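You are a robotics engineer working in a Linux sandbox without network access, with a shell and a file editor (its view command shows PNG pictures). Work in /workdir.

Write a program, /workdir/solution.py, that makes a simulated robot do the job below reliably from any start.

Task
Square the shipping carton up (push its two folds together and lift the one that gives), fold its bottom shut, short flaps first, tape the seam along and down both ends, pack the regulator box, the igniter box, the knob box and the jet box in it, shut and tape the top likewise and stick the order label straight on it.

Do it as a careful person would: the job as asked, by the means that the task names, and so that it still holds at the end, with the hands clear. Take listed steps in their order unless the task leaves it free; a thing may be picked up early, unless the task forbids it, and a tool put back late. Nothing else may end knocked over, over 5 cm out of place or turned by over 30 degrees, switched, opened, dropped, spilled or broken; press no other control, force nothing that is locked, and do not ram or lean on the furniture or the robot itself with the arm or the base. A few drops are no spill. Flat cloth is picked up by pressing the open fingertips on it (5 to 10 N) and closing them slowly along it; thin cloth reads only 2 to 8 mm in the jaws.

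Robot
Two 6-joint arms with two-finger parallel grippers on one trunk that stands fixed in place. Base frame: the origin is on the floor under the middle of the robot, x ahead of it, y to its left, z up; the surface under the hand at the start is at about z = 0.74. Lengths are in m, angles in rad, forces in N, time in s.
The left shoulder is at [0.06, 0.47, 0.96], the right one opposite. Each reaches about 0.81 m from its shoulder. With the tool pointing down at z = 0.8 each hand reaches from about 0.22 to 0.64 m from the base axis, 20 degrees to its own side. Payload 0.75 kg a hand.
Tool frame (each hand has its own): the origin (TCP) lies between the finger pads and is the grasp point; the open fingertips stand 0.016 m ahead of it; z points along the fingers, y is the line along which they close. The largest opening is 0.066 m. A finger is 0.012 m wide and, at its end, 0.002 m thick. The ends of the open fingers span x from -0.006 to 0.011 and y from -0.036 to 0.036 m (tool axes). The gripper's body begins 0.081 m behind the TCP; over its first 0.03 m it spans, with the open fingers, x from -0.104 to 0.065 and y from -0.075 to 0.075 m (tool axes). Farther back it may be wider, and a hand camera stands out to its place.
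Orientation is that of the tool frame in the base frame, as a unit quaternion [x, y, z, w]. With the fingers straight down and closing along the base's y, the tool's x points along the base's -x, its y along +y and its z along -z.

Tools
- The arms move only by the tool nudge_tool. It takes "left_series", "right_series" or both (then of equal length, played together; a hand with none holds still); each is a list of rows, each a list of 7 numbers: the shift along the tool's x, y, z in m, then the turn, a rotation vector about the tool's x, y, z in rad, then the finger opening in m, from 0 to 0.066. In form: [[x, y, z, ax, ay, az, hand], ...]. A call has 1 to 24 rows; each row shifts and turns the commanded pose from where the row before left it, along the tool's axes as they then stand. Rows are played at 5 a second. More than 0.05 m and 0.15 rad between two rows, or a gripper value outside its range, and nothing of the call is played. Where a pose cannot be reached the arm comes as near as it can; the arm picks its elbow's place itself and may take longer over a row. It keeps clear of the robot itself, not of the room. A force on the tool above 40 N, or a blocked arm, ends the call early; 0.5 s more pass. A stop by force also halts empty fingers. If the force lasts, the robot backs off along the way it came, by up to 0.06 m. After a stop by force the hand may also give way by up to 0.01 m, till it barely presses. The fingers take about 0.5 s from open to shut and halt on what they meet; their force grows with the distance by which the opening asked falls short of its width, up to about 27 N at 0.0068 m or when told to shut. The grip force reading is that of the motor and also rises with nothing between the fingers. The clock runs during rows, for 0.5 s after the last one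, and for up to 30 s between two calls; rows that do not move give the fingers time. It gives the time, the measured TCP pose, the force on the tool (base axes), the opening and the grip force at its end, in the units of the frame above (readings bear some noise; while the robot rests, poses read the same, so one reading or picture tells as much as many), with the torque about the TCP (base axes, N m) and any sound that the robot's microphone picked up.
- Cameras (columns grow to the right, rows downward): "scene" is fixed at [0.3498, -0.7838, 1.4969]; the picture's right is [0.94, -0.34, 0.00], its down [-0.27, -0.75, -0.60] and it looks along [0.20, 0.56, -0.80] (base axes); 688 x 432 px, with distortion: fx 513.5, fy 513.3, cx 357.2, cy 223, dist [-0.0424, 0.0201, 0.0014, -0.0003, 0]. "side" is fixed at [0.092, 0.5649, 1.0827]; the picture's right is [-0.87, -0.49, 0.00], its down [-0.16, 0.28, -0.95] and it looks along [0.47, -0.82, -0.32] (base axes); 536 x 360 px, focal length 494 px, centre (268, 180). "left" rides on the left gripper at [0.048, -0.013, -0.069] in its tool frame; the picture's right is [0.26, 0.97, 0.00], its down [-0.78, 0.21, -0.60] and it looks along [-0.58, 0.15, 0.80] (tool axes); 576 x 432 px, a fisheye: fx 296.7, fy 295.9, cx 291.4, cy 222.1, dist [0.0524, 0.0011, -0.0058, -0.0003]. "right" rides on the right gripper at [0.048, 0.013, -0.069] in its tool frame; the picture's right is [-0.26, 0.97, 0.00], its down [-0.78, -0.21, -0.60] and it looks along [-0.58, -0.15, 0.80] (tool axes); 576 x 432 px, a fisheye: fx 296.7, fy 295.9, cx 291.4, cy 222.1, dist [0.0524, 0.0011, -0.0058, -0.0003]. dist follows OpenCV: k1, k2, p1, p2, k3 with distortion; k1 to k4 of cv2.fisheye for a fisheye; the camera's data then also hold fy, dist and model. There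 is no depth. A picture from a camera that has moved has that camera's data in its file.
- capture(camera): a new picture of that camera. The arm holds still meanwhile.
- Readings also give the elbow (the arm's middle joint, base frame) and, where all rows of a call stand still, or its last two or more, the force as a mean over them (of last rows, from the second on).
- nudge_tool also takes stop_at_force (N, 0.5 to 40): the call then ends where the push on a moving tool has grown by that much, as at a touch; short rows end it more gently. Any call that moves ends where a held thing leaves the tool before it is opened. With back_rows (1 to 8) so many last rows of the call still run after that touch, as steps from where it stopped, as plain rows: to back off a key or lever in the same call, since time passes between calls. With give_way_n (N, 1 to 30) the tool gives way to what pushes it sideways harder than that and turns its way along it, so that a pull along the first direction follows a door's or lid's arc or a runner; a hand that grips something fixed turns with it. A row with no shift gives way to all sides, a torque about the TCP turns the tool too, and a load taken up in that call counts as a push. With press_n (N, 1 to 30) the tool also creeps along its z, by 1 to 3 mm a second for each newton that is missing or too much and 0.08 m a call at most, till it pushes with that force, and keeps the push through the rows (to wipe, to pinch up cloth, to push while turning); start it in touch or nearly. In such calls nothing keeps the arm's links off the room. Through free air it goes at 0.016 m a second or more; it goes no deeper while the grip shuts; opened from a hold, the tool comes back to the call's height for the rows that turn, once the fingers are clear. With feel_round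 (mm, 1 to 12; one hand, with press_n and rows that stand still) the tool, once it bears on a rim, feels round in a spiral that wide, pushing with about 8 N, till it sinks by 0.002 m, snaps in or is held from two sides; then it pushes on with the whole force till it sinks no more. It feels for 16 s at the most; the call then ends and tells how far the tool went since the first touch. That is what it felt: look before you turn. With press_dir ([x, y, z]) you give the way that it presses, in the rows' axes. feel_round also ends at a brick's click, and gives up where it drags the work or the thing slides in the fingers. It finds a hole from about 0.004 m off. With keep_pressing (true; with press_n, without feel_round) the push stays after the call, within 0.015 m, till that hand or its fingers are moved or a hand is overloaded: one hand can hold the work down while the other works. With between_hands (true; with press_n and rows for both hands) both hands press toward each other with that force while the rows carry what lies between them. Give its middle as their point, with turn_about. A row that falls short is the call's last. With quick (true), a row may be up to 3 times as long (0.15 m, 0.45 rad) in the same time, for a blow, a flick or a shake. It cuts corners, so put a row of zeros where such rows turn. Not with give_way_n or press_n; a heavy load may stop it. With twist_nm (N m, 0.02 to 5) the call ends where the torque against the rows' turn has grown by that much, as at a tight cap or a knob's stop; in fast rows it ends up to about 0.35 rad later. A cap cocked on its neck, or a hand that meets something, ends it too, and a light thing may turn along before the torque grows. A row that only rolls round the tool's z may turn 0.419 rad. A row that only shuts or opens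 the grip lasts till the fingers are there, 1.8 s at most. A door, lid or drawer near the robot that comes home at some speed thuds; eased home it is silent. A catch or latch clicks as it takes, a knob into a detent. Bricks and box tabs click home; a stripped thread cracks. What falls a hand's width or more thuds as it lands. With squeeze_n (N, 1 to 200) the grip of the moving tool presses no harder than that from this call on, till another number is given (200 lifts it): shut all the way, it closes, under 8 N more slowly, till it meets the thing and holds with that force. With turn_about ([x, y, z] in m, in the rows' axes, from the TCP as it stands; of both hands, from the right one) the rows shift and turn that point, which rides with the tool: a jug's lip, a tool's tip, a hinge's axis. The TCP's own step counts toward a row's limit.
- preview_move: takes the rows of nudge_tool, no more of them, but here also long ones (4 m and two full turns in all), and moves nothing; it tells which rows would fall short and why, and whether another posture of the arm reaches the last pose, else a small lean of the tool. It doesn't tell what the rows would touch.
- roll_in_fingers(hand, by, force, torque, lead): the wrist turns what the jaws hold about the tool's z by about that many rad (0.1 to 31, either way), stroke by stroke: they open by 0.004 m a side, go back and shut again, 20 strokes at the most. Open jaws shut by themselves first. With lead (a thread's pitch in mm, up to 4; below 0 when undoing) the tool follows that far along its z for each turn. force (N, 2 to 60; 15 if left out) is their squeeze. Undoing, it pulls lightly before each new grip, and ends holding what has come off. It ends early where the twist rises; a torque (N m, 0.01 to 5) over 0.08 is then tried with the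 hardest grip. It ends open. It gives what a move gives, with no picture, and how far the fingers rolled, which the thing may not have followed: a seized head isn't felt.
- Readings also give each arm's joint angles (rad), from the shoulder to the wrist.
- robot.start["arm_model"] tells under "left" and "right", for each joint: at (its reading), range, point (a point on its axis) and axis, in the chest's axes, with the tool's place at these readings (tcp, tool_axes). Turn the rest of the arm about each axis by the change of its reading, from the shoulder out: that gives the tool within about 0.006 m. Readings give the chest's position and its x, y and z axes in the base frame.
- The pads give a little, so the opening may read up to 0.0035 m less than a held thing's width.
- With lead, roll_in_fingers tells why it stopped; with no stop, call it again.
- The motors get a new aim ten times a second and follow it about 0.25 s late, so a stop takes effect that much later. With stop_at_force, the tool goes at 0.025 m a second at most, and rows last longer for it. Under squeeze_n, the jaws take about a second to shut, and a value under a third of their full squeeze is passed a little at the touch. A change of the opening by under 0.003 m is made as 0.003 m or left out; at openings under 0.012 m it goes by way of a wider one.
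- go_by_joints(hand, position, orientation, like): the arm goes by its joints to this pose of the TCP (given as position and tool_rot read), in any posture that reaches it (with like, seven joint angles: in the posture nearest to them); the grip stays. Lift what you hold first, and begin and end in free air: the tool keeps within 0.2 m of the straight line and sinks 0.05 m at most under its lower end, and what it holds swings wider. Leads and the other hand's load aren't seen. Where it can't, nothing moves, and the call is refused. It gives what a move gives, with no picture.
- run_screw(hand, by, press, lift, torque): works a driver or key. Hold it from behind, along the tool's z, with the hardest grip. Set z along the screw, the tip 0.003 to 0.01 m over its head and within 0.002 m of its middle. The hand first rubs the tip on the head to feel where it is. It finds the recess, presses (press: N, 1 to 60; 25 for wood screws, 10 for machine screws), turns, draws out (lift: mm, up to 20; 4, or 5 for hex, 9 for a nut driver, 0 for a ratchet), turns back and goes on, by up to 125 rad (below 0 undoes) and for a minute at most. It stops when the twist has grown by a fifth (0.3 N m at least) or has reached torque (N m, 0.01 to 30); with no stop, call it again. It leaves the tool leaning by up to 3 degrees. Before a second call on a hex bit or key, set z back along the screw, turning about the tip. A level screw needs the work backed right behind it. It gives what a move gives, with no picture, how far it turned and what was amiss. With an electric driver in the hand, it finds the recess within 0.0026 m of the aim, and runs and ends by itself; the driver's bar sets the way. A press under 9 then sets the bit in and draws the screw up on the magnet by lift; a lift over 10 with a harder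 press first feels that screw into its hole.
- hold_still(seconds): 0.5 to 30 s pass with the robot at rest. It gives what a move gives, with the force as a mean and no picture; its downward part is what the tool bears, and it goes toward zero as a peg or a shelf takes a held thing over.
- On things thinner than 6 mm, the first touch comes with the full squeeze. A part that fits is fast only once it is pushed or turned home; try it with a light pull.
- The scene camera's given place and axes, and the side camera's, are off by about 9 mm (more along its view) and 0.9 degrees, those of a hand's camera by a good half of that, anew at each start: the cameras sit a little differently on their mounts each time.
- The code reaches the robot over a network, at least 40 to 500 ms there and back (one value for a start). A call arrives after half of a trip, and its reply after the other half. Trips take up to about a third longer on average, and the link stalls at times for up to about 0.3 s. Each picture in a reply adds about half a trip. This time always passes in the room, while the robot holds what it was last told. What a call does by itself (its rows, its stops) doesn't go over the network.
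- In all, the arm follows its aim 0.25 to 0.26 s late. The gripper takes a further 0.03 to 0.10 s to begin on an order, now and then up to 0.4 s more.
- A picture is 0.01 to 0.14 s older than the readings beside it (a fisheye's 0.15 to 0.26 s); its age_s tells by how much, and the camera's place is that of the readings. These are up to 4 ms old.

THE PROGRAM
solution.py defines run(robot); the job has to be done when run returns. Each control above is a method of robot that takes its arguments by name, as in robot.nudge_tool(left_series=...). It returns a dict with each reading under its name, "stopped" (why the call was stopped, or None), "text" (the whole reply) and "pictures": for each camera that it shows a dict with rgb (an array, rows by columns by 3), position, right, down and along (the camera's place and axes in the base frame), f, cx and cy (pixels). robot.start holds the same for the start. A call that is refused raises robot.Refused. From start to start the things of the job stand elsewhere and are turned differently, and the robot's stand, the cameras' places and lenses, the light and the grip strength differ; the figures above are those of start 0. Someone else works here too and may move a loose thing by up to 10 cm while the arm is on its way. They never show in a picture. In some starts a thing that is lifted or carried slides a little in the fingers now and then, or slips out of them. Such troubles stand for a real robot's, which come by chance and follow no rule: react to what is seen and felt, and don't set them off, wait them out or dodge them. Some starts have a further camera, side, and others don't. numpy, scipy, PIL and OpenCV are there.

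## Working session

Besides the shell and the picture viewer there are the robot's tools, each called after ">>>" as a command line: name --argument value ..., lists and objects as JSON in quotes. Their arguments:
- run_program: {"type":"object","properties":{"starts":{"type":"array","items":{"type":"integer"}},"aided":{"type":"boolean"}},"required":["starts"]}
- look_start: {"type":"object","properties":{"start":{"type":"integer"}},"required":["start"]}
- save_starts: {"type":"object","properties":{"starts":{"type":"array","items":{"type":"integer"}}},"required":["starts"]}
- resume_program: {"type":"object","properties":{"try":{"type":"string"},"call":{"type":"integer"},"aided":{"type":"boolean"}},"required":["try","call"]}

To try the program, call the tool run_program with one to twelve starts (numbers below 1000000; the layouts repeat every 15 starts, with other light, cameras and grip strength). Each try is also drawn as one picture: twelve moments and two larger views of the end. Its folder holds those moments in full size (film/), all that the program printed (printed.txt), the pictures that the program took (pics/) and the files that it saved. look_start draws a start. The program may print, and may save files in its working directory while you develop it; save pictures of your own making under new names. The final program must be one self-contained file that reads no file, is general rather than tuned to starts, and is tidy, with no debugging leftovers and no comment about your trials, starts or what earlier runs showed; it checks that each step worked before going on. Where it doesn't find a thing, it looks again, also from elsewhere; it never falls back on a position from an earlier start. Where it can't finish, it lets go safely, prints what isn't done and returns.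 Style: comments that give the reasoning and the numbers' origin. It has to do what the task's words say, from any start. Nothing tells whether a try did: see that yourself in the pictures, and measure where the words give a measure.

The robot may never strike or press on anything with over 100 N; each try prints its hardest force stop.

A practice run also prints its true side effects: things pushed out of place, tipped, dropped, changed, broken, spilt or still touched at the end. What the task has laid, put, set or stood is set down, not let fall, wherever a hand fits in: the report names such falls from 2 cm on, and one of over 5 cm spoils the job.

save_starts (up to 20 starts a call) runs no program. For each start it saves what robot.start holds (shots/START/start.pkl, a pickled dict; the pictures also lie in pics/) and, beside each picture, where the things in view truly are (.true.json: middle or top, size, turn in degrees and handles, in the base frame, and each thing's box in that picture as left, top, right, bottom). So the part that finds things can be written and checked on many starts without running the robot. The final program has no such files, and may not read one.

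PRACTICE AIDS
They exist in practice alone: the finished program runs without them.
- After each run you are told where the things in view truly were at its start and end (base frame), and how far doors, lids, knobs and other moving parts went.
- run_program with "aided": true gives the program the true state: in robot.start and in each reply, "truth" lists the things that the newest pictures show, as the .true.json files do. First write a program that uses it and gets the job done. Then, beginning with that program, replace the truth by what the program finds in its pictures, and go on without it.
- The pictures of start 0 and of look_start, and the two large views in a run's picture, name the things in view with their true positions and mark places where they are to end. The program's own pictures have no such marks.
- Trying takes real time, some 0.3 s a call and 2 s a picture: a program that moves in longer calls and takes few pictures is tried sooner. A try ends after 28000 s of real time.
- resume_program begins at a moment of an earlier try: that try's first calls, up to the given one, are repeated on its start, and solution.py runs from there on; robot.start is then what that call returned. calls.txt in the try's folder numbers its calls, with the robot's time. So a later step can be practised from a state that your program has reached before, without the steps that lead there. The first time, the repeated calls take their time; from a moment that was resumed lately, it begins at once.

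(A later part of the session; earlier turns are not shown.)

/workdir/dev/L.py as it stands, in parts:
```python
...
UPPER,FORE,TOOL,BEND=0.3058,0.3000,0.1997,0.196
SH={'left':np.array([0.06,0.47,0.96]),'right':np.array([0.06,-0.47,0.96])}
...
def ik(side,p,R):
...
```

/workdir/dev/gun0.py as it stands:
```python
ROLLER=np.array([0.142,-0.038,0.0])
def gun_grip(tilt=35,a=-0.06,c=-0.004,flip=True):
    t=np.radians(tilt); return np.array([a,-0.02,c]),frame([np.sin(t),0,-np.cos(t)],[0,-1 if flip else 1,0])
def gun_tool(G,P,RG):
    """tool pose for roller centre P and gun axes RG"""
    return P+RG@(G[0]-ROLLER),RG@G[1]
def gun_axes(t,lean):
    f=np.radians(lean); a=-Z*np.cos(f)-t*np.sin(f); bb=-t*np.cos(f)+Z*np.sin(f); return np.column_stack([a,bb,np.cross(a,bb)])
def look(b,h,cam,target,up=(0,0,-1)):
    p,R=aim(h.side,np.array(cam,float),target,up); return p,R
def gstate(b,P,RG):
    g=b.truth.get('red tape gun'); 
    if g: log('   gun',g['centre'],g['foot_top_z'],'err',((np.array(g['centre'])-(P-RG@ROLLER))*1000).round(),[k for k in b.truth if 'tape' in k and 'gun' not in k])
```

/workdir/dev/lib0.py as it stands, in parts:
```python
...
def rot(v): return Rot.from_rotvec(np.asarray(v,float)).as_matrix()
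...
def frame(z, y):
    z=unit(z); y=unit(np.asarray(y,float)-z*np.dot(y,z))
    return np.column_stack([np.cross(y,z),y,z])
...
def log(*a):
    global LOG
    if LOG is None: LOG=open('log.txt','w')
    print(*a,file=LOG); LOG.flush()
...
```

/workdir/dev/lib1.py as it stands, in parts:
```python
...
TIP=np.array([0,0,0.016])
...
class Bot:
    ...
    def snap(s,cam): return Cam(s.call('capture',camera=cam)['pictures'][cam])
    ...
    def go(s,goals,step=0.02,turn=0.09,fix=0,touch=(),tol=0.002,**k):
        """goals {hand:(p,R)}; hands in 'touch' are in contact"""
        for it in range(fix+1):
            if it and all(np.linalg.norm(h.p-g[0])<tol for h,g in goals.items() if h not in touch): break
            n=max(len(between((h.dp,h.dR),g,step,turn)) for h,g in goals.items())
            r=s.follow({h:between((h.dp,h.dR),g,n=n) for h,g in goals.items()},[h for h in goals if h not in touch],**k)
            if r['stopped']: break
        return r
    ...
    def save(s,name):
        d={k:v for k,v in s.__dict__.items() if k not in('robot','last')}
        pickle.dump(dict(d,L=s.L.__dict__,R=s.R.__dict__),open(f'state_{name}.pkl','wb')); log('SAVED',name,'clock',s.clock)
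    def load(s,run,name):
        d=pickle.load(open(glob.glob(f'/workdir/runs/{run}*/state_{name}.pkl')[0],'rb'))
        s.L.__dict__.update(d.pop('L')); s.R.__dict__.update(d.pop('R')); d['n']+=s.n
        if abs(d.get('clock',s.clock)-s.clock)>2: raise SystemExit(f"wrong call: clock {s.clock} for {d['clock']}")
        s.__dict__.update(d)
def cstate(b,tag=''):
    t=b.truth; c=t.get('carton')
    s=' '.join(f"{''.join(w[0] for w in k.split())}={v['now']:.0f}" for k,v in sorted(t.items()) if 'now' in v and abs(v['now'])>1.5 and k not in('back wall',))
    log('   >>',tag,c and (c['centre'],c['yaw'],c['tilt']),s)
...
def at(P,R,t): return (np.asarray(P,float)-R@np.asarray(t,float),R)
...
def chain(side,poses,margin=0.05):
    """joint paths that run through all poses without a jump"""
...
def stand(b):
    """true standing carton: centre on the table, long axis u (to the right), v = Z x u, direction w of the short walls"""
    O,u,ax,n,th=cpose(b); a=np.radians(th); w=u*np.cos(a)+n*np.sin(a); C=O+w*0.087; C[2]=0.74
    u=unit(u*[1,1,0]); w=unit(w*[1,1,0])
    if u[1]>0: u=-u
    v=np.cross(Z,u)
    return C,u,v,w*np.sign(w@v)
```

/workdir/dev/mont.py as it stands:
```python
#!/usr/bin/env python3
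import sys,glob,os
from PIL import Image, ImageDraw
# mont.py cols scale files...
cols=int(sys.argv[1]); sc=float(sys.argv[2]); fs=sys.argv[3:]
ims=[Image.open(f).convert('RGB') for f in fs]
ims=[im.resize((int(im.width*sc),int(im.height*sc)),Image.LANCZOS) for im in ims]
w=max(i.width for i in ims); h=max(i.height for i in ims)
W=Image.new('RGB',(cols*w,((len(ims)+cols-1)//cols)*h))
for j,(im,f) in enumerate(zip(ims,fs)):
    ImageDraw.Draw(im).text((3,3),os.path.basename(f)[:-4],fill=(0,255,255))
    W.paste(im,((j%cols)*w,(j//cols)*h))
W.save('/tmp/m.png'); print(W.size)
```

>>> resume_program --try "037_start8" --call 124 --aided true

```text
start 8: the program ran to its end; ended at 271 s after 35 calls; force stops 0; side effects: spares back bottom is still touched; spares front bottom is still touched; sp gun is still touched; picture: runs/038_start8/film.png
truly, at the start (base frame, m): shipping carton middle [0.439, -0.166, 0.742], turned -84.0 degrees; regulator box middle [0.401, 0.112, 0.759], turned -75.0 degrees; shipping carton inside top [0.395, -0.171, 0.828], turned -84.0 degrees; igniter box middle [0.501, 0.209, 0.755], turned 177.0 degrees; knob box middle [0.501, 0.091, 0.759], turned -97.0 degrees; jet box middle [0.434, 0.291, 0.753], turned -87.0 degrees; order label middle [0.668, 0.168, 0.815], turned -108.0 degrees; shipping carton left wall middle [0.436, -0.132, 0.749], turned to 2.0 degrees (shut 90.0, open 0.0); shipping carton left bottom flap middle [0.346, -0.14, 0.749], turned to 0.0 degrees (shut 90.0, open 0.0); shipping carton front bottom flap middle [0.346, -0.176, 0.742], turned to 0.0 degrees (shut 90.0, open 0.0); shipping carton left top flap middle [0.525, -0.123, 0.749], turned to 0.0 degrees (shut 90.0, open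 0.0); shipping carton back wall middle [0.456, -0.336, 0.752], turned to 178.0 degrees (shut 90.0, open 0.0); shipping carton front top flap middle [0.532, -0.157, 0.742], turned to 0.0 degrees (shut 90.0, open 0.0); shipping carton back bottom flap middle [0.363, -0.345, 0.752], turned to 0.0 degrees (shut 90.0, open 0.0); shipping carton right wall middle [0.459, -0.371, 0.745], turned to 2.0 degrees (shut 90.0, open 0.0); shipping carton right bottom flap middle [0.37, -0.379, 0.745], turned to -0.0 degrees (shut 90.0, open 0.0)
truly, at the end (base frame, m): shipping carton middle [0.301, -0.073, 0.872], turned -91.0 degrees; regulator box middle [0.395, 0.129, 0.759], turned -79.0 degrees; shipping carton inside top [0.387, -0.074, 0.919], turned -91.0 degrees; igniter box middle [0.501, 0.209, 0.755], turned 177.0 degrees; knob box middle [0.501, 0.091, 0.759], turned -97.0 degrees; jet box middle [0.434, 0.291, 0.753], turned -87.0 degrees; order label middle [0.668, 0.168, 0.815], turned -108.0 degrees; shipping carton back bottom flap middle [0.431, -0.068, 0.93], turned to 84.4 degrees (shut 90.0, open 0.0); shipping carton right bottom flap middle [0.384, -0.149, 0.921], turned to 90.0 degrees (shut 90.0, open 0.0); shipping carton front bottom flap middle [0.343, -0.073, 0.924], turned to 90.3 degrees (shut 90.0, open 0.0); red tape gun middle [0.415, -0.114, 1.082], turned -20.0 degrees; shipping carton back wall middle [0.475, -0.068, 0.876], turned to 87.9 degrees (shut 90.0, open 0.0); shipping carton left bottom flap middle [0.39, 0.008, 0.921], turned to 90.0 degrees (shut 90.0, open 0.0); shipping carton right wall middle [0.387, -0.192, 0.874], turned to 92.1 degrees (shut 90.0, open 0.0); shipping carton left wall middle [0.39, 0.051, 0.874], turned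 to 92.1 degrees (shut 90.0, open 0.0); shipping carton back top flap middle [0.477, -0.068, 0.783], turned to 0.7 degrees (shut 90.0, open 0.0)
truly, parts that move: shipping carton left wall turns from 90 (shut) to 0 (open) degrees: 2 at the start, 2 to 92.1 on the way, 92.1 at the end; shipping carton left bottom flap turns from 90 (shut) to 0 (open) degrees: 0 at the start, 0 to 90 on the way, 90 at the end; shipping carton front bottom flap turns from 90 (shut) to 0 (open) degrees: 0 at the start, 0 to 90.3 on the way, 90.3 at the end; shipping carton left top flap turns from 90 (shut) to 0 (open) degrees: 0 at the start, 0 to 3.6 on the way, 1.5 at the end; shipping carton back wall turns from 90 (shut) to 0 (open) degrees: 178 at the start, 87.9 to 178 on the way, 87.9 at the end; shipping carton front top flap turns from 90 (shut) to 0 (open) degrees: 0 at the start, -1.5 to 0 on the way, -1.4 at the end; shipping carton back bottom flap turns from 90 (shut) to 0 (open) degrees: 0 at the start, 0 to 90.3 on the way, 84.4 at the end; shipping carton right wall turns from 90 (shut) to 0 (open) degrees: 2 at the start, 2 to 92.1 on the way, 92.1 at the end
```

```bash
cd /workdir/dev; ./lg '>>|SAVED|UNR|stop|gun|jaws' 150; ./lg ' r \[' 200 | sed 's/.*miss //;s/\] \[.*F/]/;s/ g.*//' | tr '\n' ';' ; ./pm 4 0.5 'right|scene|left' 11
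```

```text
 >> ([0.303, -0.08, 0.872], -92.0, 89) bbf=87 btf=2 fbf=90 lbf=90 lw=90 rbf=90 rw=90
 >> ([0.303, -0.081, 0.872], -92.0, 89) bbf=85 btf=2 fbf=90 lbf=90 lw=90 rbf=90 rw=90
{'name': 'red tape gun', 'centre': [0.61, -0.595, 0.769], 'size': [0.307, 0.125, 0.058], 'yaw': 18.0, 'tilt': 0, 'foot_top_z': [0.74, 0.798], 'handles
105 jaws ('r', 22.0, 32.6)
 gun [0.408, -0.289, 1.008] [0.856, 1.16] err [24 8 1] []
 >> ([0.303, -0.08, 0.872], -92.0, 89) bbf=84 fbf=90 lbf=90 lw=90 rbf=90 rw=90
SAVED a 038_start8 call 141
 gun [0.411, -0.264, 1.009] [0.858, 1.16] err [27 2 2] []
 >> (-0.145, 0.865, 0) ([0.303, -0.079, 0.872], -92.0, 89) bbf=84 fbf=90 lbf=90 lw=92 rbf=90 rw=92
 gun [0.411, -0.251, 1.01] [0.859, 1.161] err [26 0 3] []
 >> (-0.13, 0.865, 0) ([0.301, -0.073, 0.872], -91.0, 89) bbf=84 fbf=90 lbf=90 lw=92 rbf=90 rw=92
 gun [0.41, -0.251, 1.044] [0.893, 1.195] err [25 0 2] []
 >> (-0.13, 0.9, 0) ([0.301, -0.073, 0.872], -91.0, 89) bbf=84 fbf=90 lbf=90 lw=92 rbf=90 rw=92
 gun [0.408, -0.244, 1.071] [0.92, 1.223] err [23 7 4] []
 >> (-0.13, 0.925, 0) ([0.301, -0.073, 0.872], -91.0, 89) bbf=84 fbf=90 lbf=90 lw=92 rbf=90 rw=92
 gun [0.408, -0.219, 1.084] [0.93, 1.238] err [22 8 2] []
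 >> (-0.118, 0.937, 5) ([0.301, -0.073, 0.872], -91.0, 89) bbf=84 fbf=90 lbf=90 lw=92 rbf=90 rw=92
 gun [0.409, -0.169, 1.081] [0.923, 1.239] err [22 7 3] []
 >> (-0.08, 0.932, 10) ([0.301, -0.073, 0.872], -91.0, 89) bbf=84 fbf=90 lbf=90 lw=92 rbf=90 rw=92
 gun [0.415, -0.114, 1.081] [0.924, 1.239] err [26 2 3] []
 >> (-0.02, 0.932, 10) ([0.301, -0.073, 0.872], -91.0, 89) bbf=84 fbf=90 lbf=90 lw=92 rbf=90 rw=92
SAVED b 038_start8 call 156
[1 -1 0] [0 1 -3];[-5 1 -10] [0 0 2];[1 0 0] [0 0 -4];[-1 1 -1] [0 -1 4];[1 -1 0] [-4 2 2];[-5 1 -10] [2 0 -8];[-1 -4 1] [1 0 -8];[-1 -1 -13] [-3 -3 -4];[-1 1 -2] [1 0 -8];[1 -3 0] [-1 -8 -6];[1 -4 0] [-2 -8 -6];[0 -2 -1] [2 -3 -8];[-2 3 2] [2 0 -8];[-3 2 0] [-2 -5 -6];[-3 2 1] [-2 -6 -6];[1 -1 0] [0 -11 -7];(1376, 648)
```

View /tmp/m.png

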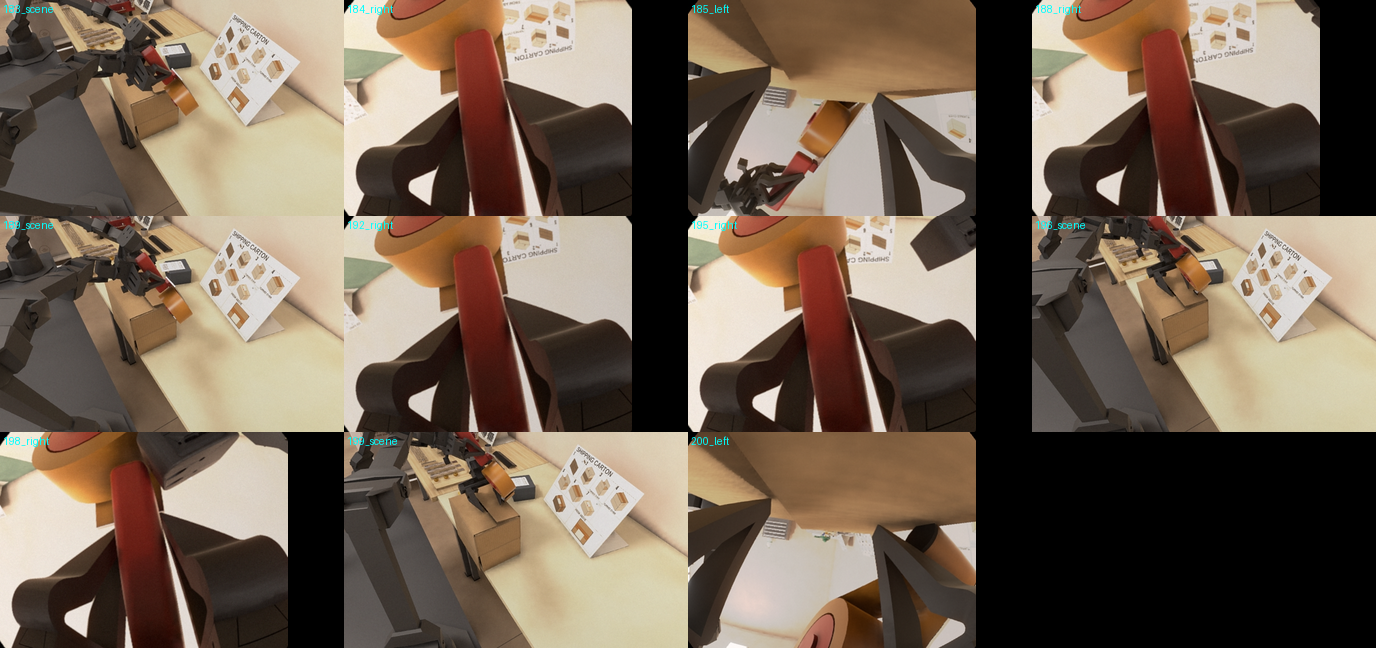

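```bash
cd /workdir/dev; python3 - <<'E'
import pickle
d=pickle.load(open('/workdir/runs/038_start8/state_a.pkl','rb'))
print(d['truth']['red tape gun']); print(d['R']['p'],d['R']['R'])
import glob,json
for f in sorted(glob.glob('/workdir/runs/038_start8/pics/*right*.json'))[-6:]: print(f)
E
./lg "name" 600; ./crop 2 1.5 '200_left|185_left' 150 150 576 432
```

```text
{'name': 'red tape gun', 'centre': [0.408, -0.289, 1.008], 'size': [0.307, 0.125, 0.058], 'yaw': 3.0, 'tilt': 117, 'foot_top_z': [0.856, 1.16], 'handles': [[0.367, -0.274, 1.092]]}
[ 0.3871 -0.2761  1.0654] [[-0.42356292  0.02544988  0.90550911]
 [ 0.0082808   0.99967228 -0.02422295]
 [-0.90582883 -0.0027616  -0.42363486]]
/workdir/runs/038_start8/pics/173_right.json
/workdir/runs/038_start8/pics/184_right.json
/workdir/runs/038_start8/pics/188_right.json
/workdir/runs/038_start8/pics/192_right.json
/workdir/runs/038_start8/pics/195_right.json
/workdir/runs/038_start8/pics/198_right.json
{'name': 'red tape gun', 'centre': [0.61, -0.595, 0.769], 'size': [0.307, 0.125, 0.058], 'yaw': 18.0, 'tilt': 0, 'foot_top_z': [0.74, 0.798], 'handles': [[0.527, -0.641, 0.769]]}
(423, 1278, 3)
```

View /tmp/m.png

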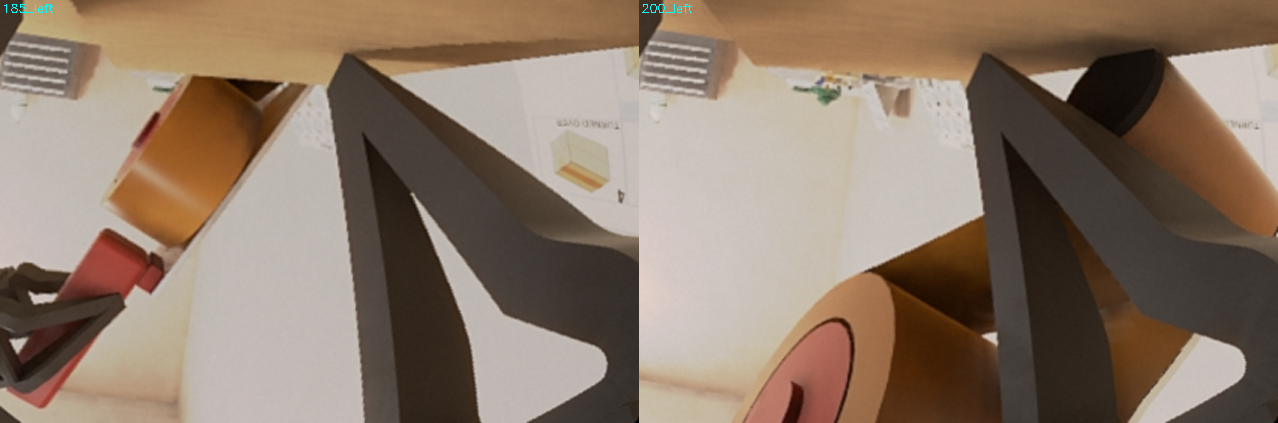

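```bash
cd /workdir/dev; cat >> gun0.py <<'E'
from scipy.optimize import least_squares
def gtrue(b,G):
    g=b.truth['red tape gun']; R0=b.R.R@G[1].T; c=np.array(g['centre']); hv=np.array(g['handles'][0])-c
    def res(w):
        M=rot(w)@R0; return np.r_[(M@[-0.0932,-0.0181,0]-hv)*1000,(np.degrees(np.arccos(M[2,2]))-g['tilt'])*2,(M[:,1]-R0[:,1])*30]
    return c,rot(least_squares(res,np.zeros(3)).x)@R0
def regrip(b,G):
    c,M=gtrue(b,G); return M.T@(b.R.p-c),M.T@b.R.R
def gshow(b,G,C,t):
    c,M=gtrue(b,G); P=c+M@ROLLER-C*[1,1,0]; side=np.cross(Z,t)
    log('   gun roller',(np.array([P@t,P@side,P[2]])*1000).round(),'lean',round(np.degrees(np.arctan2(-M[:,0]@t,-M[2,0]))),'roll',round(np.degrees(M[2,2])),'yaw',round(np.degrees(M[:,2]@t)),'F',b.R.F.round(),[k for k in b.truth if 'tape' in k and 'gun' not in k],re.findall(r'.*(?:sound|hear|micro).*',b.last['text']))
E
cat > e22.py <<'E'
def run(robot):
    b=Bot(robot); b.load('038','a'); L,R=b.L,b.R
    C,u,v,w=stand(b); k=np.sign(L.R[:,1]@v); zt=0.9265; t=-u
    def hold(C,u,dz,e=0.095,be=55):
        be=np.radians(be); return at(C*[1,1,0]+Z*(zt+dz)-u*e,frame(-Z*np.cos(be)+u*np.sin(be),np.cross(Z,u)*k),TIP)
    b.go({L:hold(C,u,-0.016)},touch=[L],step=0.008); cstate(b); C,u,v,w=stand(b); t=-u
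    G=regrip(b,b.mem['G']); log(G)
    def mv(s,z,f,touch=True,**k):
        P=C*[1,1,0]+t*s+Z*z; RG=gun_axes(t,f); b.go({R:gun_tool(G,P,RG)},touch=[R] if touch else (),step=0.005,**k); gshow(b,G,C,t); cstate(b,(s,z,f))
    mv(-0.17,0.865,0,False,fix=1); G=regrip(b,G); mv(-0.16,0.865,0,False); b.mem.update(G=G,st=(C,u,v,w)); b.save('a')
    mv(-0.14,0.865,0); mv(-0.13,0.865,0); mv(-0.125,0.865,0); b.snap('scene')
    mv(-0.125,0.90,0); mv(-0.125,0.925,0); b.snap('scene'); mv(-0.118,0.932,5); mv(-0.08,0.926,10); b.snap('scene'); b.snap('left'); mv(-0.02,0.926,10); b.snap('scene'); b.snap('left'); b.save('b')
E
./mk lib0.py cam0.py lib1.py gun0.py e22.py
```

```text
(no output)
```

>>> resume_program --try "038_start8" --call 141 --aided true

```text
start 8: the program ran to its end; ended at 280 s after 18 calls; force stops 0; side effects: spares back bottom is still touched; spares front bottom is still touched; sp gun is still touched; picture: runs/039_start8/film.png
truly, at the start (base frame, m): shipping carton middle [0.439, -0.166, 0.742], turned -84.0 degrees; regulator box middle [0.401, 0.112, 0.759], turned -75.0 degrees; shipping carton inside top [0.395, -0.171, 0.828], turned -84.0 degrees; igniter box middle [0.501, 0.209, 0.755], turned 177.0 degrees; knob box middle [0.501, 0.091, 0.759], turned -97.0 degrees; jet box middle [0.434, 0.291, 0.753], turned -87.0 degrees; order label middle [0.668, 0.168, 0.815], turned -108.0 degrees; shipping carton left wall middle [0.436, -0.132, 0.749], turned to 2.0 degrees (shut 90.0, open 0.0); shipping carton left bottom flap middle [0.346, -0.14, 0.749], turned to 0.0 degrees (shut 90.0, open 0.0); shipping carton front bottom flap middle [0.346, -0.176, 0.742], turned to 0.0 degrees (shut 90.0, open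 0.0); shipping carton left top flap middle [0.525, -0.123, 0.749], turned to 0.0 degrees (shut 90.0, open 0.0); shipping carton back wall middle [0.456, -0.336, 0.752], turned to 178.0 degrees (shut 90.0, open 0.0); shipping carton front top flap middle [0.532, -0.157, 0.742], turned to 0.0 degrees (shut 90.0, open 0.0); shipping carton back bottom flap middle [0.363, -0.345, 0.752], turned to 0.0 degrees (shut 90.0, open 0.0); shipping carton right wall middle [0.459, -0.371, 0.745], turned to 2.0 degrees (shut 90.0, open 0.0); shipping carton right bottom flap middle [0.37, -0.379, 0.745], turned to -0.0 degrees (shut 90.0, open 0.0)
truly, at the end (base frame, m): shipping carton middle [0.29, -0.011, 0.876], turned -95.0 degrees; regulator box middle [0.395, 0.129, 0.759], turned -79.0 degrees; shipping carton inside top [0.371, -0.007, 0.93], turned -95.0 degrees; igniter box middle [0.501, 0.209, 0.755], turned 177.0 degrees; knob box middle [0.502, 0.092, 0.759], turned -98.0 degrees; jet box middle [0.434, 0.291, 0.753], turned -87.0 degrees; order label middle [0.668, 0.168, 0.815], turned -108.0 degrees; shipping carton back bottom flap middle [0.413, -0.01, 0.941], turned to 90.3 degrees (shut 90.0, open 0.0); shipping carton left bottom flap middle [0.378, 0.07, 0.915], turned to 90.0 degrees (shut 90.0, open 0.0); shipping carton front bottom flap middle [0.327, -0.002, 0.931], turned to 89.6 degrees (shut 90.0, open 0.0); red tape gun middle [0.394, -0.141, 1.082], turned -95.0 degrees; shipping carton back wall middle [0.461, -0.024, 0.897], turned to 90.5 degrees (shut 90.0, open 0.0); shipping carton right bottom flap middle [0.364, -0.084, 0.949], turned to 90.0 degrees (shut 90.0, open 0.0); shipping carton left wall middle [0.387, 0.101, 0.861], turned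 to 89.5 degrees (shut 90.0, open 0.0); shipping carton right wall middle [0.364, -0.136, 0.912], turned to 89.5 degrees (shut 90.0, open 0.0); shipping carton left top flap middle [0.394, 0.062, 0.783], turned to 28.6 degrees (shut 90.0, open 0.0)
truly, parts that move: shipping carton left wall turns from 90 (shut) to 0 (open) degrees: 2 at the start, 2 to 90.5 on the way, 89.5 at the end; shipping carton left bottom flap turns from 90 (shut) to 0 (open) degrees: 0 at the start, 0 to 90 on the way, 90 at the end; shipping carton front bottom flap turns from 90 (shut) to 0 (open) degrees: 0 at the start, 0 to 90.3 on the way, 89.6 at the end; shipping carton left top flap turns from 90 (shut) to 0 (open) degrees: 0 at the start, 0 to 28.6 on the way, 28.6 at the end; shipping carton back wall turns from 90 (shut) to 0 (open) degrees: 178 at the start, 89.5 to 178 on the way, 90.5 at the end; shipping carton front top flap turns from 90 (shut) to 0 (open) degrees: 0 at the start, -1.4 to 0 on the way, -1.4 at the end; shipping carton back bottom flap turns from 90 (shut) to 0 (open) degrees: 0 at the start, 0 to 90.3 on the way, 90.3 at the end; shipping carton right wall turns from 90 (shut) to 0 (open) degrees: 2 at the start, 2 to 90.5 on the way, 89.5 at the end
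```

```bash
cd /workdir/dev; ./lg '>>|SAVED|UNR|stop|gun|jaws' 110; ./pm 3 0.65 'right|scene|left' 6
```

```text
 >> ([0.303, -0.08, 0.872], -92.0, 89) bbf=85 fbf=90 lbf=90 lw=90 rbf=90 rw=90
 gun roller [-170 2 864] lean -1 roll 0 yaw 0 F [-1 -1 -2] [] []
 >> (-0.17, 0.865, 0) ([0.303, -0.08, 0.872], -92.0, 89) bbf=85 fbf=90 lbf=90 lw=90 rbf=90 rw=90
 gun roller [-158 0 866] lean 0 roll 0 yaw 1 F [-3 -3 -6] [] []
 >> (-0.16, 0.865, 0) ([0.303, -0.08, 0.872], -92.0, 89) bbf=85 fbf=90 lbf=90 lw=90 rbf=90 rw=90
SAVED a 039_start8 call 145
 gun roller [-147 0 864] lean 1 roll 0 yaw 0 F [-4 -7 -6] [] []
 >> (-0.14, 0.865, 0) ([0.303, -0.08, 0.872], -92.0, 89) bbf=85 fbf=90 lbf=90 ltf=2 lw=90 rbf=90 rw=90
 gun roller [-143 -1 864] lean 2 roll 0 yaw 0 F [-5 -8 -7] [] []
 >> (-0.13, 0.865, 0) ([0.3, -0.074, 0.873], -93.0, 89) bbf=85 fbf=90 lbf=90 ltf=5 lw=90 rbf=90 rw=90
 gun roller [-141 -1 864] lean 3 roll 0 yaw 0 F [-4 -8 -7] [] []
 >> (-0.125, 0.865, 0) ([0.301, -0.071, 0.872], -93.0, 88) bbf=85 fbf=90 lbf=90 ltf=7 lw=90 rbf=90 rw=90
 gun roller [-135 2 897] lean 2 roll 0 yaw 0 F [1 -2 -8] [] []
 >> (-0.125, 0.9, 0) ([0.301, -0.069, 0.874], -93.0, 88) bbf=86 fbf=90 lbf=90 ltf=7 lw=90 rbf=90
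 gun roller [-134 1 923] lean 2 roll 0 yaw 0 F [-4 -7 -9] [] []
 >> (-0.125, 0.925, 0) ([0.301, -0.068, 0.875], -93.0, 88) bbf=86 fbf=90 lbf=90 ltf=7 lw=90 rbf=90
 gun roller [-131 1 932] lean 7 roll 0 yaw 0 F [-4 -9 -8] [] []
 >> (-0.118, 0.932, 5) ([0.301, -0.064, 0.877], -93.0, 88) bbf=86 fbf=90 lbf=90 ltf=7 lw=90 rbf=90
 gun roller [-111 -5 930] lean 17 roll -1 yaw 0 F [-4 -11 -7] [] ['heard: rip']
 >> (-0.08, 0.926, 10) ([0.297, -0.044, 0.884], -95.0, 88) bbf=86 fbf=90 lbf=90 ltf=12 lw=90 rbf=90
 gun roller [-76 0 936] lean 22 roll 3 yaw -4 F [-5 -20 -8] [] []
 >> (-0.02, 0.926, 10) ([0.29, -0.011, 0.876], -95.0, 83) bbf=90 fbf=90 lbf=90 ltf=29 lw=90 rbf=90 rw=90
SAVED b 039_start8 call 157
(1341, 560)
```

View /tmp/m.png

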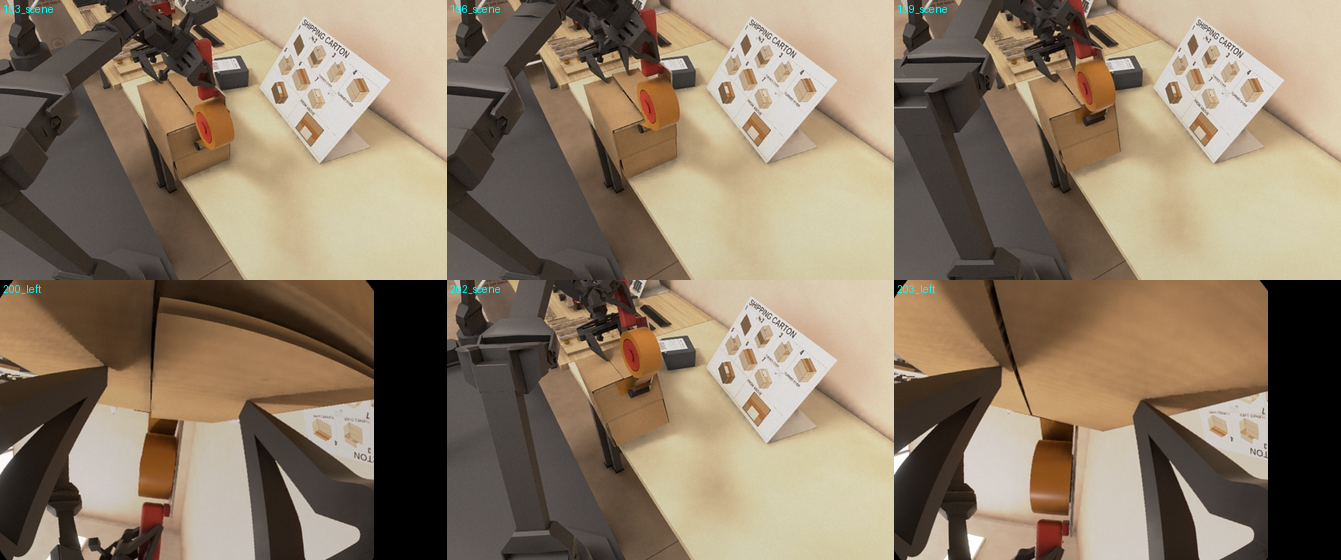

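```bash
cd /workdir/dev; ./crop 4 2.2 'scene' 215 110 365 290 4; grep -n -i -B1 -A1 'rip\b' ../runs/039_start8/*.txt | head; ls ../runs/039_start8; sed -n '146,160p' ../runs/039_start8/calls.txt | tr '\n' ';'
```

```text
(396, 1320, 3)
../runs/039_start8/log.txt-31-   >> (-0.118, 0.932, 5) ([0.301, -0.064, 0.877], -93.0, 88) bbf=86 fbf=90 lbf=90 ltf=7 lw=90 rbf=90
../runs/039_start8/log.txt:32:126 r [ 0.397 -0.155  1.131] miss [ 1. -6.  1.] [-2. -0.  1.] F [ -4. -11.  -7.] g 22.4 heard: rip
../runs/039_start8/log.txt:33:   gun roller [-111.   -5.  930.] lean 17 roll -1 yaw 0 F [ -4. -11.  -7.] [] ['heard: rip']
../runs/039_start8/log.txt-34-   >> (-0.08, 0.926, 10) ([0.297, -0.044, 0.884], -95.0, 88) bbf=86 fbf=90 lbf=90 ltf=12 lw=90 rbf=90
calls.txt
film
film.png
log.txt
pics
printed.txt
solution.py
state_a.pkl
state_b.pkl
146 263.2 s nudge_tool;147 264.6 s nudge_tool;148 265.8 s nudge_tool;149 265.9 s capture;150 268.2 s nudge_tool;151 270.2 s nudge_tool;152 270.3 s capture;153 272.4 s nudge_tool;154 275.6 s nudge_tool;155 275.7 s capture;156 275.9 s capture;157 279.2 s nudge_tool;158 279.3 s capture;159 279.4 s capture;
```

View /tmp/m.png

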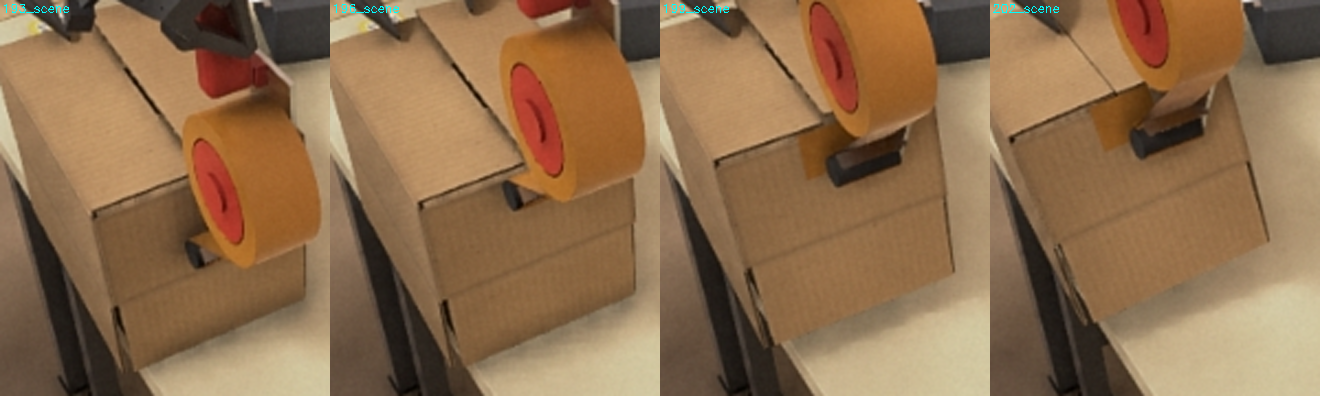

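```bash
cd /workdir; dev/mont.py 4 0.56 $(for i in $(seq 0 14); do ls shots/$i/pics/*scene.png; done)
```

```text
(1540, 964)
```

View /tmp/m.png

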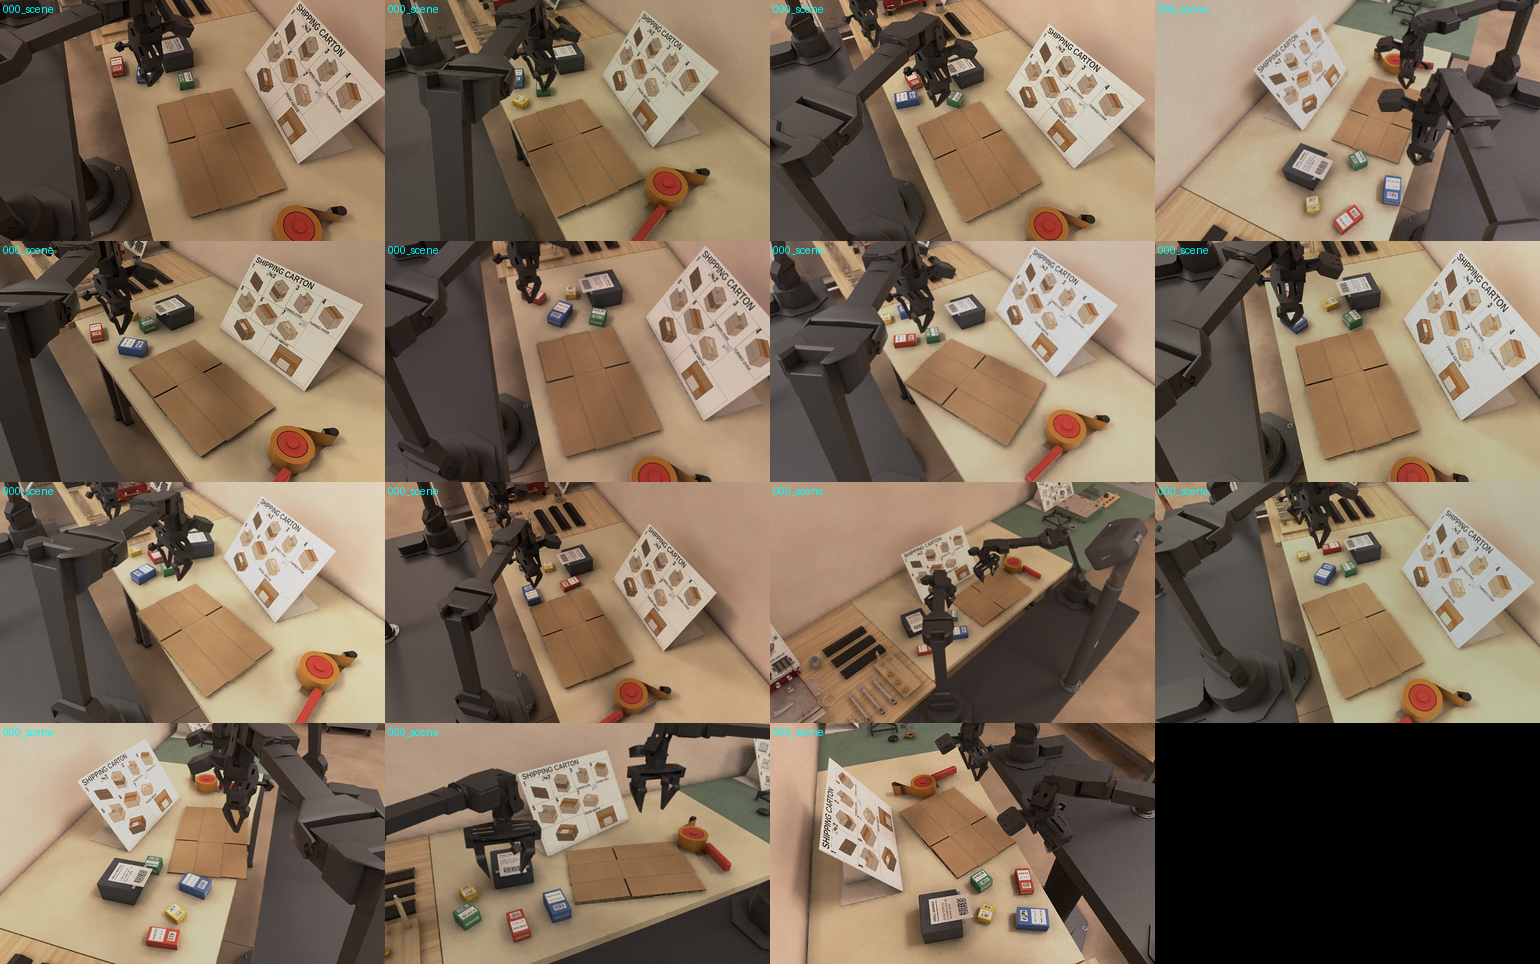

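```bash
cd /workdir/dev; cat lib0.py cam0.py lib1.py gun0.py > L.py; cat > /tmp/t.py <<'E'
import sys; sys.path.insert(0,'/workdir/dev')
from L import *
def az(a): return np.array([np.cos(np.radians(a)),np.sin(np.radians(a)),0])
def reach(side,ps): return max(np.linalg.norm(p-R[:,2]*TOOL-SH[side]) for p,R in ps)
for tilt in(20,35):
 for flip in(True,False):
  G=gun_grip(tilt,-0.04,flip=flip)
  for psi in(125,135,145,155):
   out=[]
   for C in([0.40,-0.05],[0.40,-0.12],[0.44,-0.05],[0.44,-0.12]):
    t=az(psi); C=np.array(C+[0]); ok=[]
    for zt in(0.927,0.845):
     path=[gun_tool(G,C+t*s+Z*(zt+z),gun_axes(t,f)) for s,z,f in((-0.17,-0.06,-30),(-0.136,-0.06,-30),(-0.136,0.01,-25),(-0.1,0.01,0),(0,0.012,20),(0.136,0.012,45),(0.136,-0.06,50),(0.16,-0.06,50),(0.15,-0.06,20))]
     ch=chain('right',path); ok.append(f"{reach('right',path):.3f}/{len(ch)}")
    out.append(' '.join(ok))
   print(tilt,flip,psi,' | '.join(out),[c[0].round(1)[3:] for c in ch][:1],[c[-3].round(1)[3:] for c in ch][:1])
E
python3 /tmp/t.py | sed 's/array//g'
```

```text
20 True 125 0.599/0 0.593/0 | 0.530/0 0.523/0 | 0.600/0 0.594/0 | 0.531/0 0.524/0 [] []
20 True 135 0.538/0 0.532/0 | 0.469/2 0.462/0 | 0.537/0 0.531/2 | 0.484/2 0.471/0 [] []
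20 True 145 0.511/0 0.499/0 | 0.503/2 0.491/0 | 0.549/0 0.538/0 | 0.542/0 0.531/0 [] []
20 True 155 0.569/0 0.559/0 | 0.558/2 0.547/0 | 0.608/0 0.598/0 | 0.597/2 0.587/0 [] []
20 False 125 0.599/0 0.593/0 | 0.530/0 0.523/0 | 0.600/0 0.594/0 | 0.531/0 0.524/0 [] []
20 False 135 0.538/0 0.532/0 | 0.469/2 0.462/0 | 0.537/0 0.531/2 | 0.484/2 0.471/0 [] []
20 False 145 0.511/0 0.499/0 | 0.503/2 0.491/0 | 0.549/0 0.538/0 | 0.542/0 0.531/0 [] []
20 False 155 0.569/0 0.559/0 | 0.558/2 0.547/0 | 0.608/0 0.598/0 | 0.597/2 0.587/0 [] []
35 True 125 0.646/0 0.637/0 | 0.577/0 0.567/0 | 0.647/0 0.638/0 | 0.578/0 0.568/0 [] []
35 True 135 0.585/0 0.575/0 | 0.516/0 0.505/0 | 0.583/0 0.573/0 | 0.527/0 0.508/0 [] []
35 True 145 0.553/0 0.536/0 | 0.545/0 0.528/0 | 0.591/0 0.575/0 | 0.584/0 0.567/0 [] []
35 True 155 0.611/0 0.595/0 | 0.599/0 0.583/0 | 0.648/0 0.634/0 | 0.638/0 0.623/0 [] []
35 False 125 0.646/0 0.637/0 | 0.577/0 0.567/0 | 0.647/0 0.638/0 | 0.578/0 0.568/0 [] []
35 False 135 0.585/0 0.575/0 | 0.516/0 0.505/0 | 0.583/0 0.573/0 | 0.527/0 0.508/0 [] []
35 False 145 0.553/0 0.536/0 | 0.545/0 0.528/0 | 0.591/0 0.575/0 | 0.584/0 0.567/0 [] []
35 False 155 0.611/0 0.595/0 | 0.599/0 0.583/0 | 0.648/0 0.634/0 | 0.638/0 0.623/0 [] []
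```

```bash
cd /workdir/dev; cat > /tmp/t.py <<'E'
import sys; sys.path.insert(0,'/workdir/dev')
from L import *
def az(a): return np.array([np.cos(np.radians(a)),np.sin(np.radians(a)),0])
for tilt,psi,C in((20,135,[0.42,-0.08]),(35,140,[0.42,-0.08])):
  G=gun_grip(tilt,-0.04); t=az(psi); C=np.array(C+[0]); zt=0.927
  for s,z,f in((-0.17,-0.06,-30),(-0.136,0.01,-25),(-0.1,0.01,0),(0,0.012,20),(0.136,0.012,45),(0.136,-0.06,50),(0.15,-0.06,20)):
     p,R=gun_tool(G,C+t*s+Z*(zt+z),gun_axes(t,f)); print(s,z,f,[q.round(2) for q in ik('right',p,R)])
E
python3 /tmp/t.py | sed 's/array//g'
```

```text
-0.17 -0.06 -30 [([ 0.09,  0.44,  1.58,  1.57,  0.82, -1.36]), ([ 0.09,  0.44,  1.58, -1.57, -0.82,  1.78])]
-0.136 0.01 -25 [([ 0.19,  0.25,  1.6 ,  1.4 ,  0.72, -1.16]), ([ 0.19,  0.25,  1.6 , -1.74, -0.72,  1.98])]
-0.1 0.01 0 [([ 0.51,  0.03,  1.78,  1.13,  0.28, -1.21]), ([ 0.51,  0.03,  1.78, -2.01, -0.28,  1.93])]
0 0.012 20 [([ 1.04,  0.03,  1.8 , -1.34,  0.37,  1.08]), ([ 1.04,  0.03,  1.8 ,  1.8 , -0.37, -2.06])]
0.136 0.012 45 [([ 1.53,  0.44,  1.38, -1.45,  0.97,  0.9 ]), ([ 1.53,  0.44,  1.38,  1.69, -0.97, -2.24])]
0.136 -0.06 50 [([ 1.56,  0.59,  1.45, -1.6 ,  1.  ,  1.08]), ([ 1.56,  0.59,  1.45,  1.54, -1.  , -2.06])]
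0.15 -0.06 20 [([ 1.39,  0.3 ,  1.68, -1.55,  0.68,  1.46]), ([ 1.39,  0.3 ,  1.68,  1.59, -0.68, -1.69])]
-0.17 -0.06 -30 [([ 0.1 ,  0.61,  1.15,  1.08,  1.08, -0.89]), ([ 0.1 ,  0.61,  1.15, -2.06, -1.08,  2.25])]
-0.136 0.01 -25 [([ 0.19,  0.43,  1.18,  0.95,  1.05, -0.74]), ([ 0.19,  0.43,  1.18, -2.19, -1.05,  2.4 ])]
-0.1 0.01 0 [([ 0.5 ,  0.13,  1.5 ,  0.51,  0.65, -0.63]), ([ 0.5 ,  0.13,  1.5 , -2.63, -0.65,  2.51])]
0 0.012 20 [([ 1.03,  0.06,  1.62, -0.62,  0.59,  0.34]), ([ 1.03,  0.06,  1.62,  2.52, -0.59, -2.8 ])]
0.136 0.012 45 [([ 1.57,  0.45,  1.26, -1.17,  1.13,  0.65]), ([ 1.57,  0.45,  1.26,  1.97, -1.13, -2.49])]
0.136 -0.06 50 [([ 1.59,  0.58,  1.36, -1.31,  1.12,  0.84]), ([ 1.59,  0.58,  1.36,  1.83, -1.12, -2.3 ])]
0.15 -0.06 20 [([ 1.39,  0.27,  1.58, -1.02,  0.74,  0.93]), ([ 1.39,  0.27,  1.58,  2.12, -0.74, -2.21])]
```

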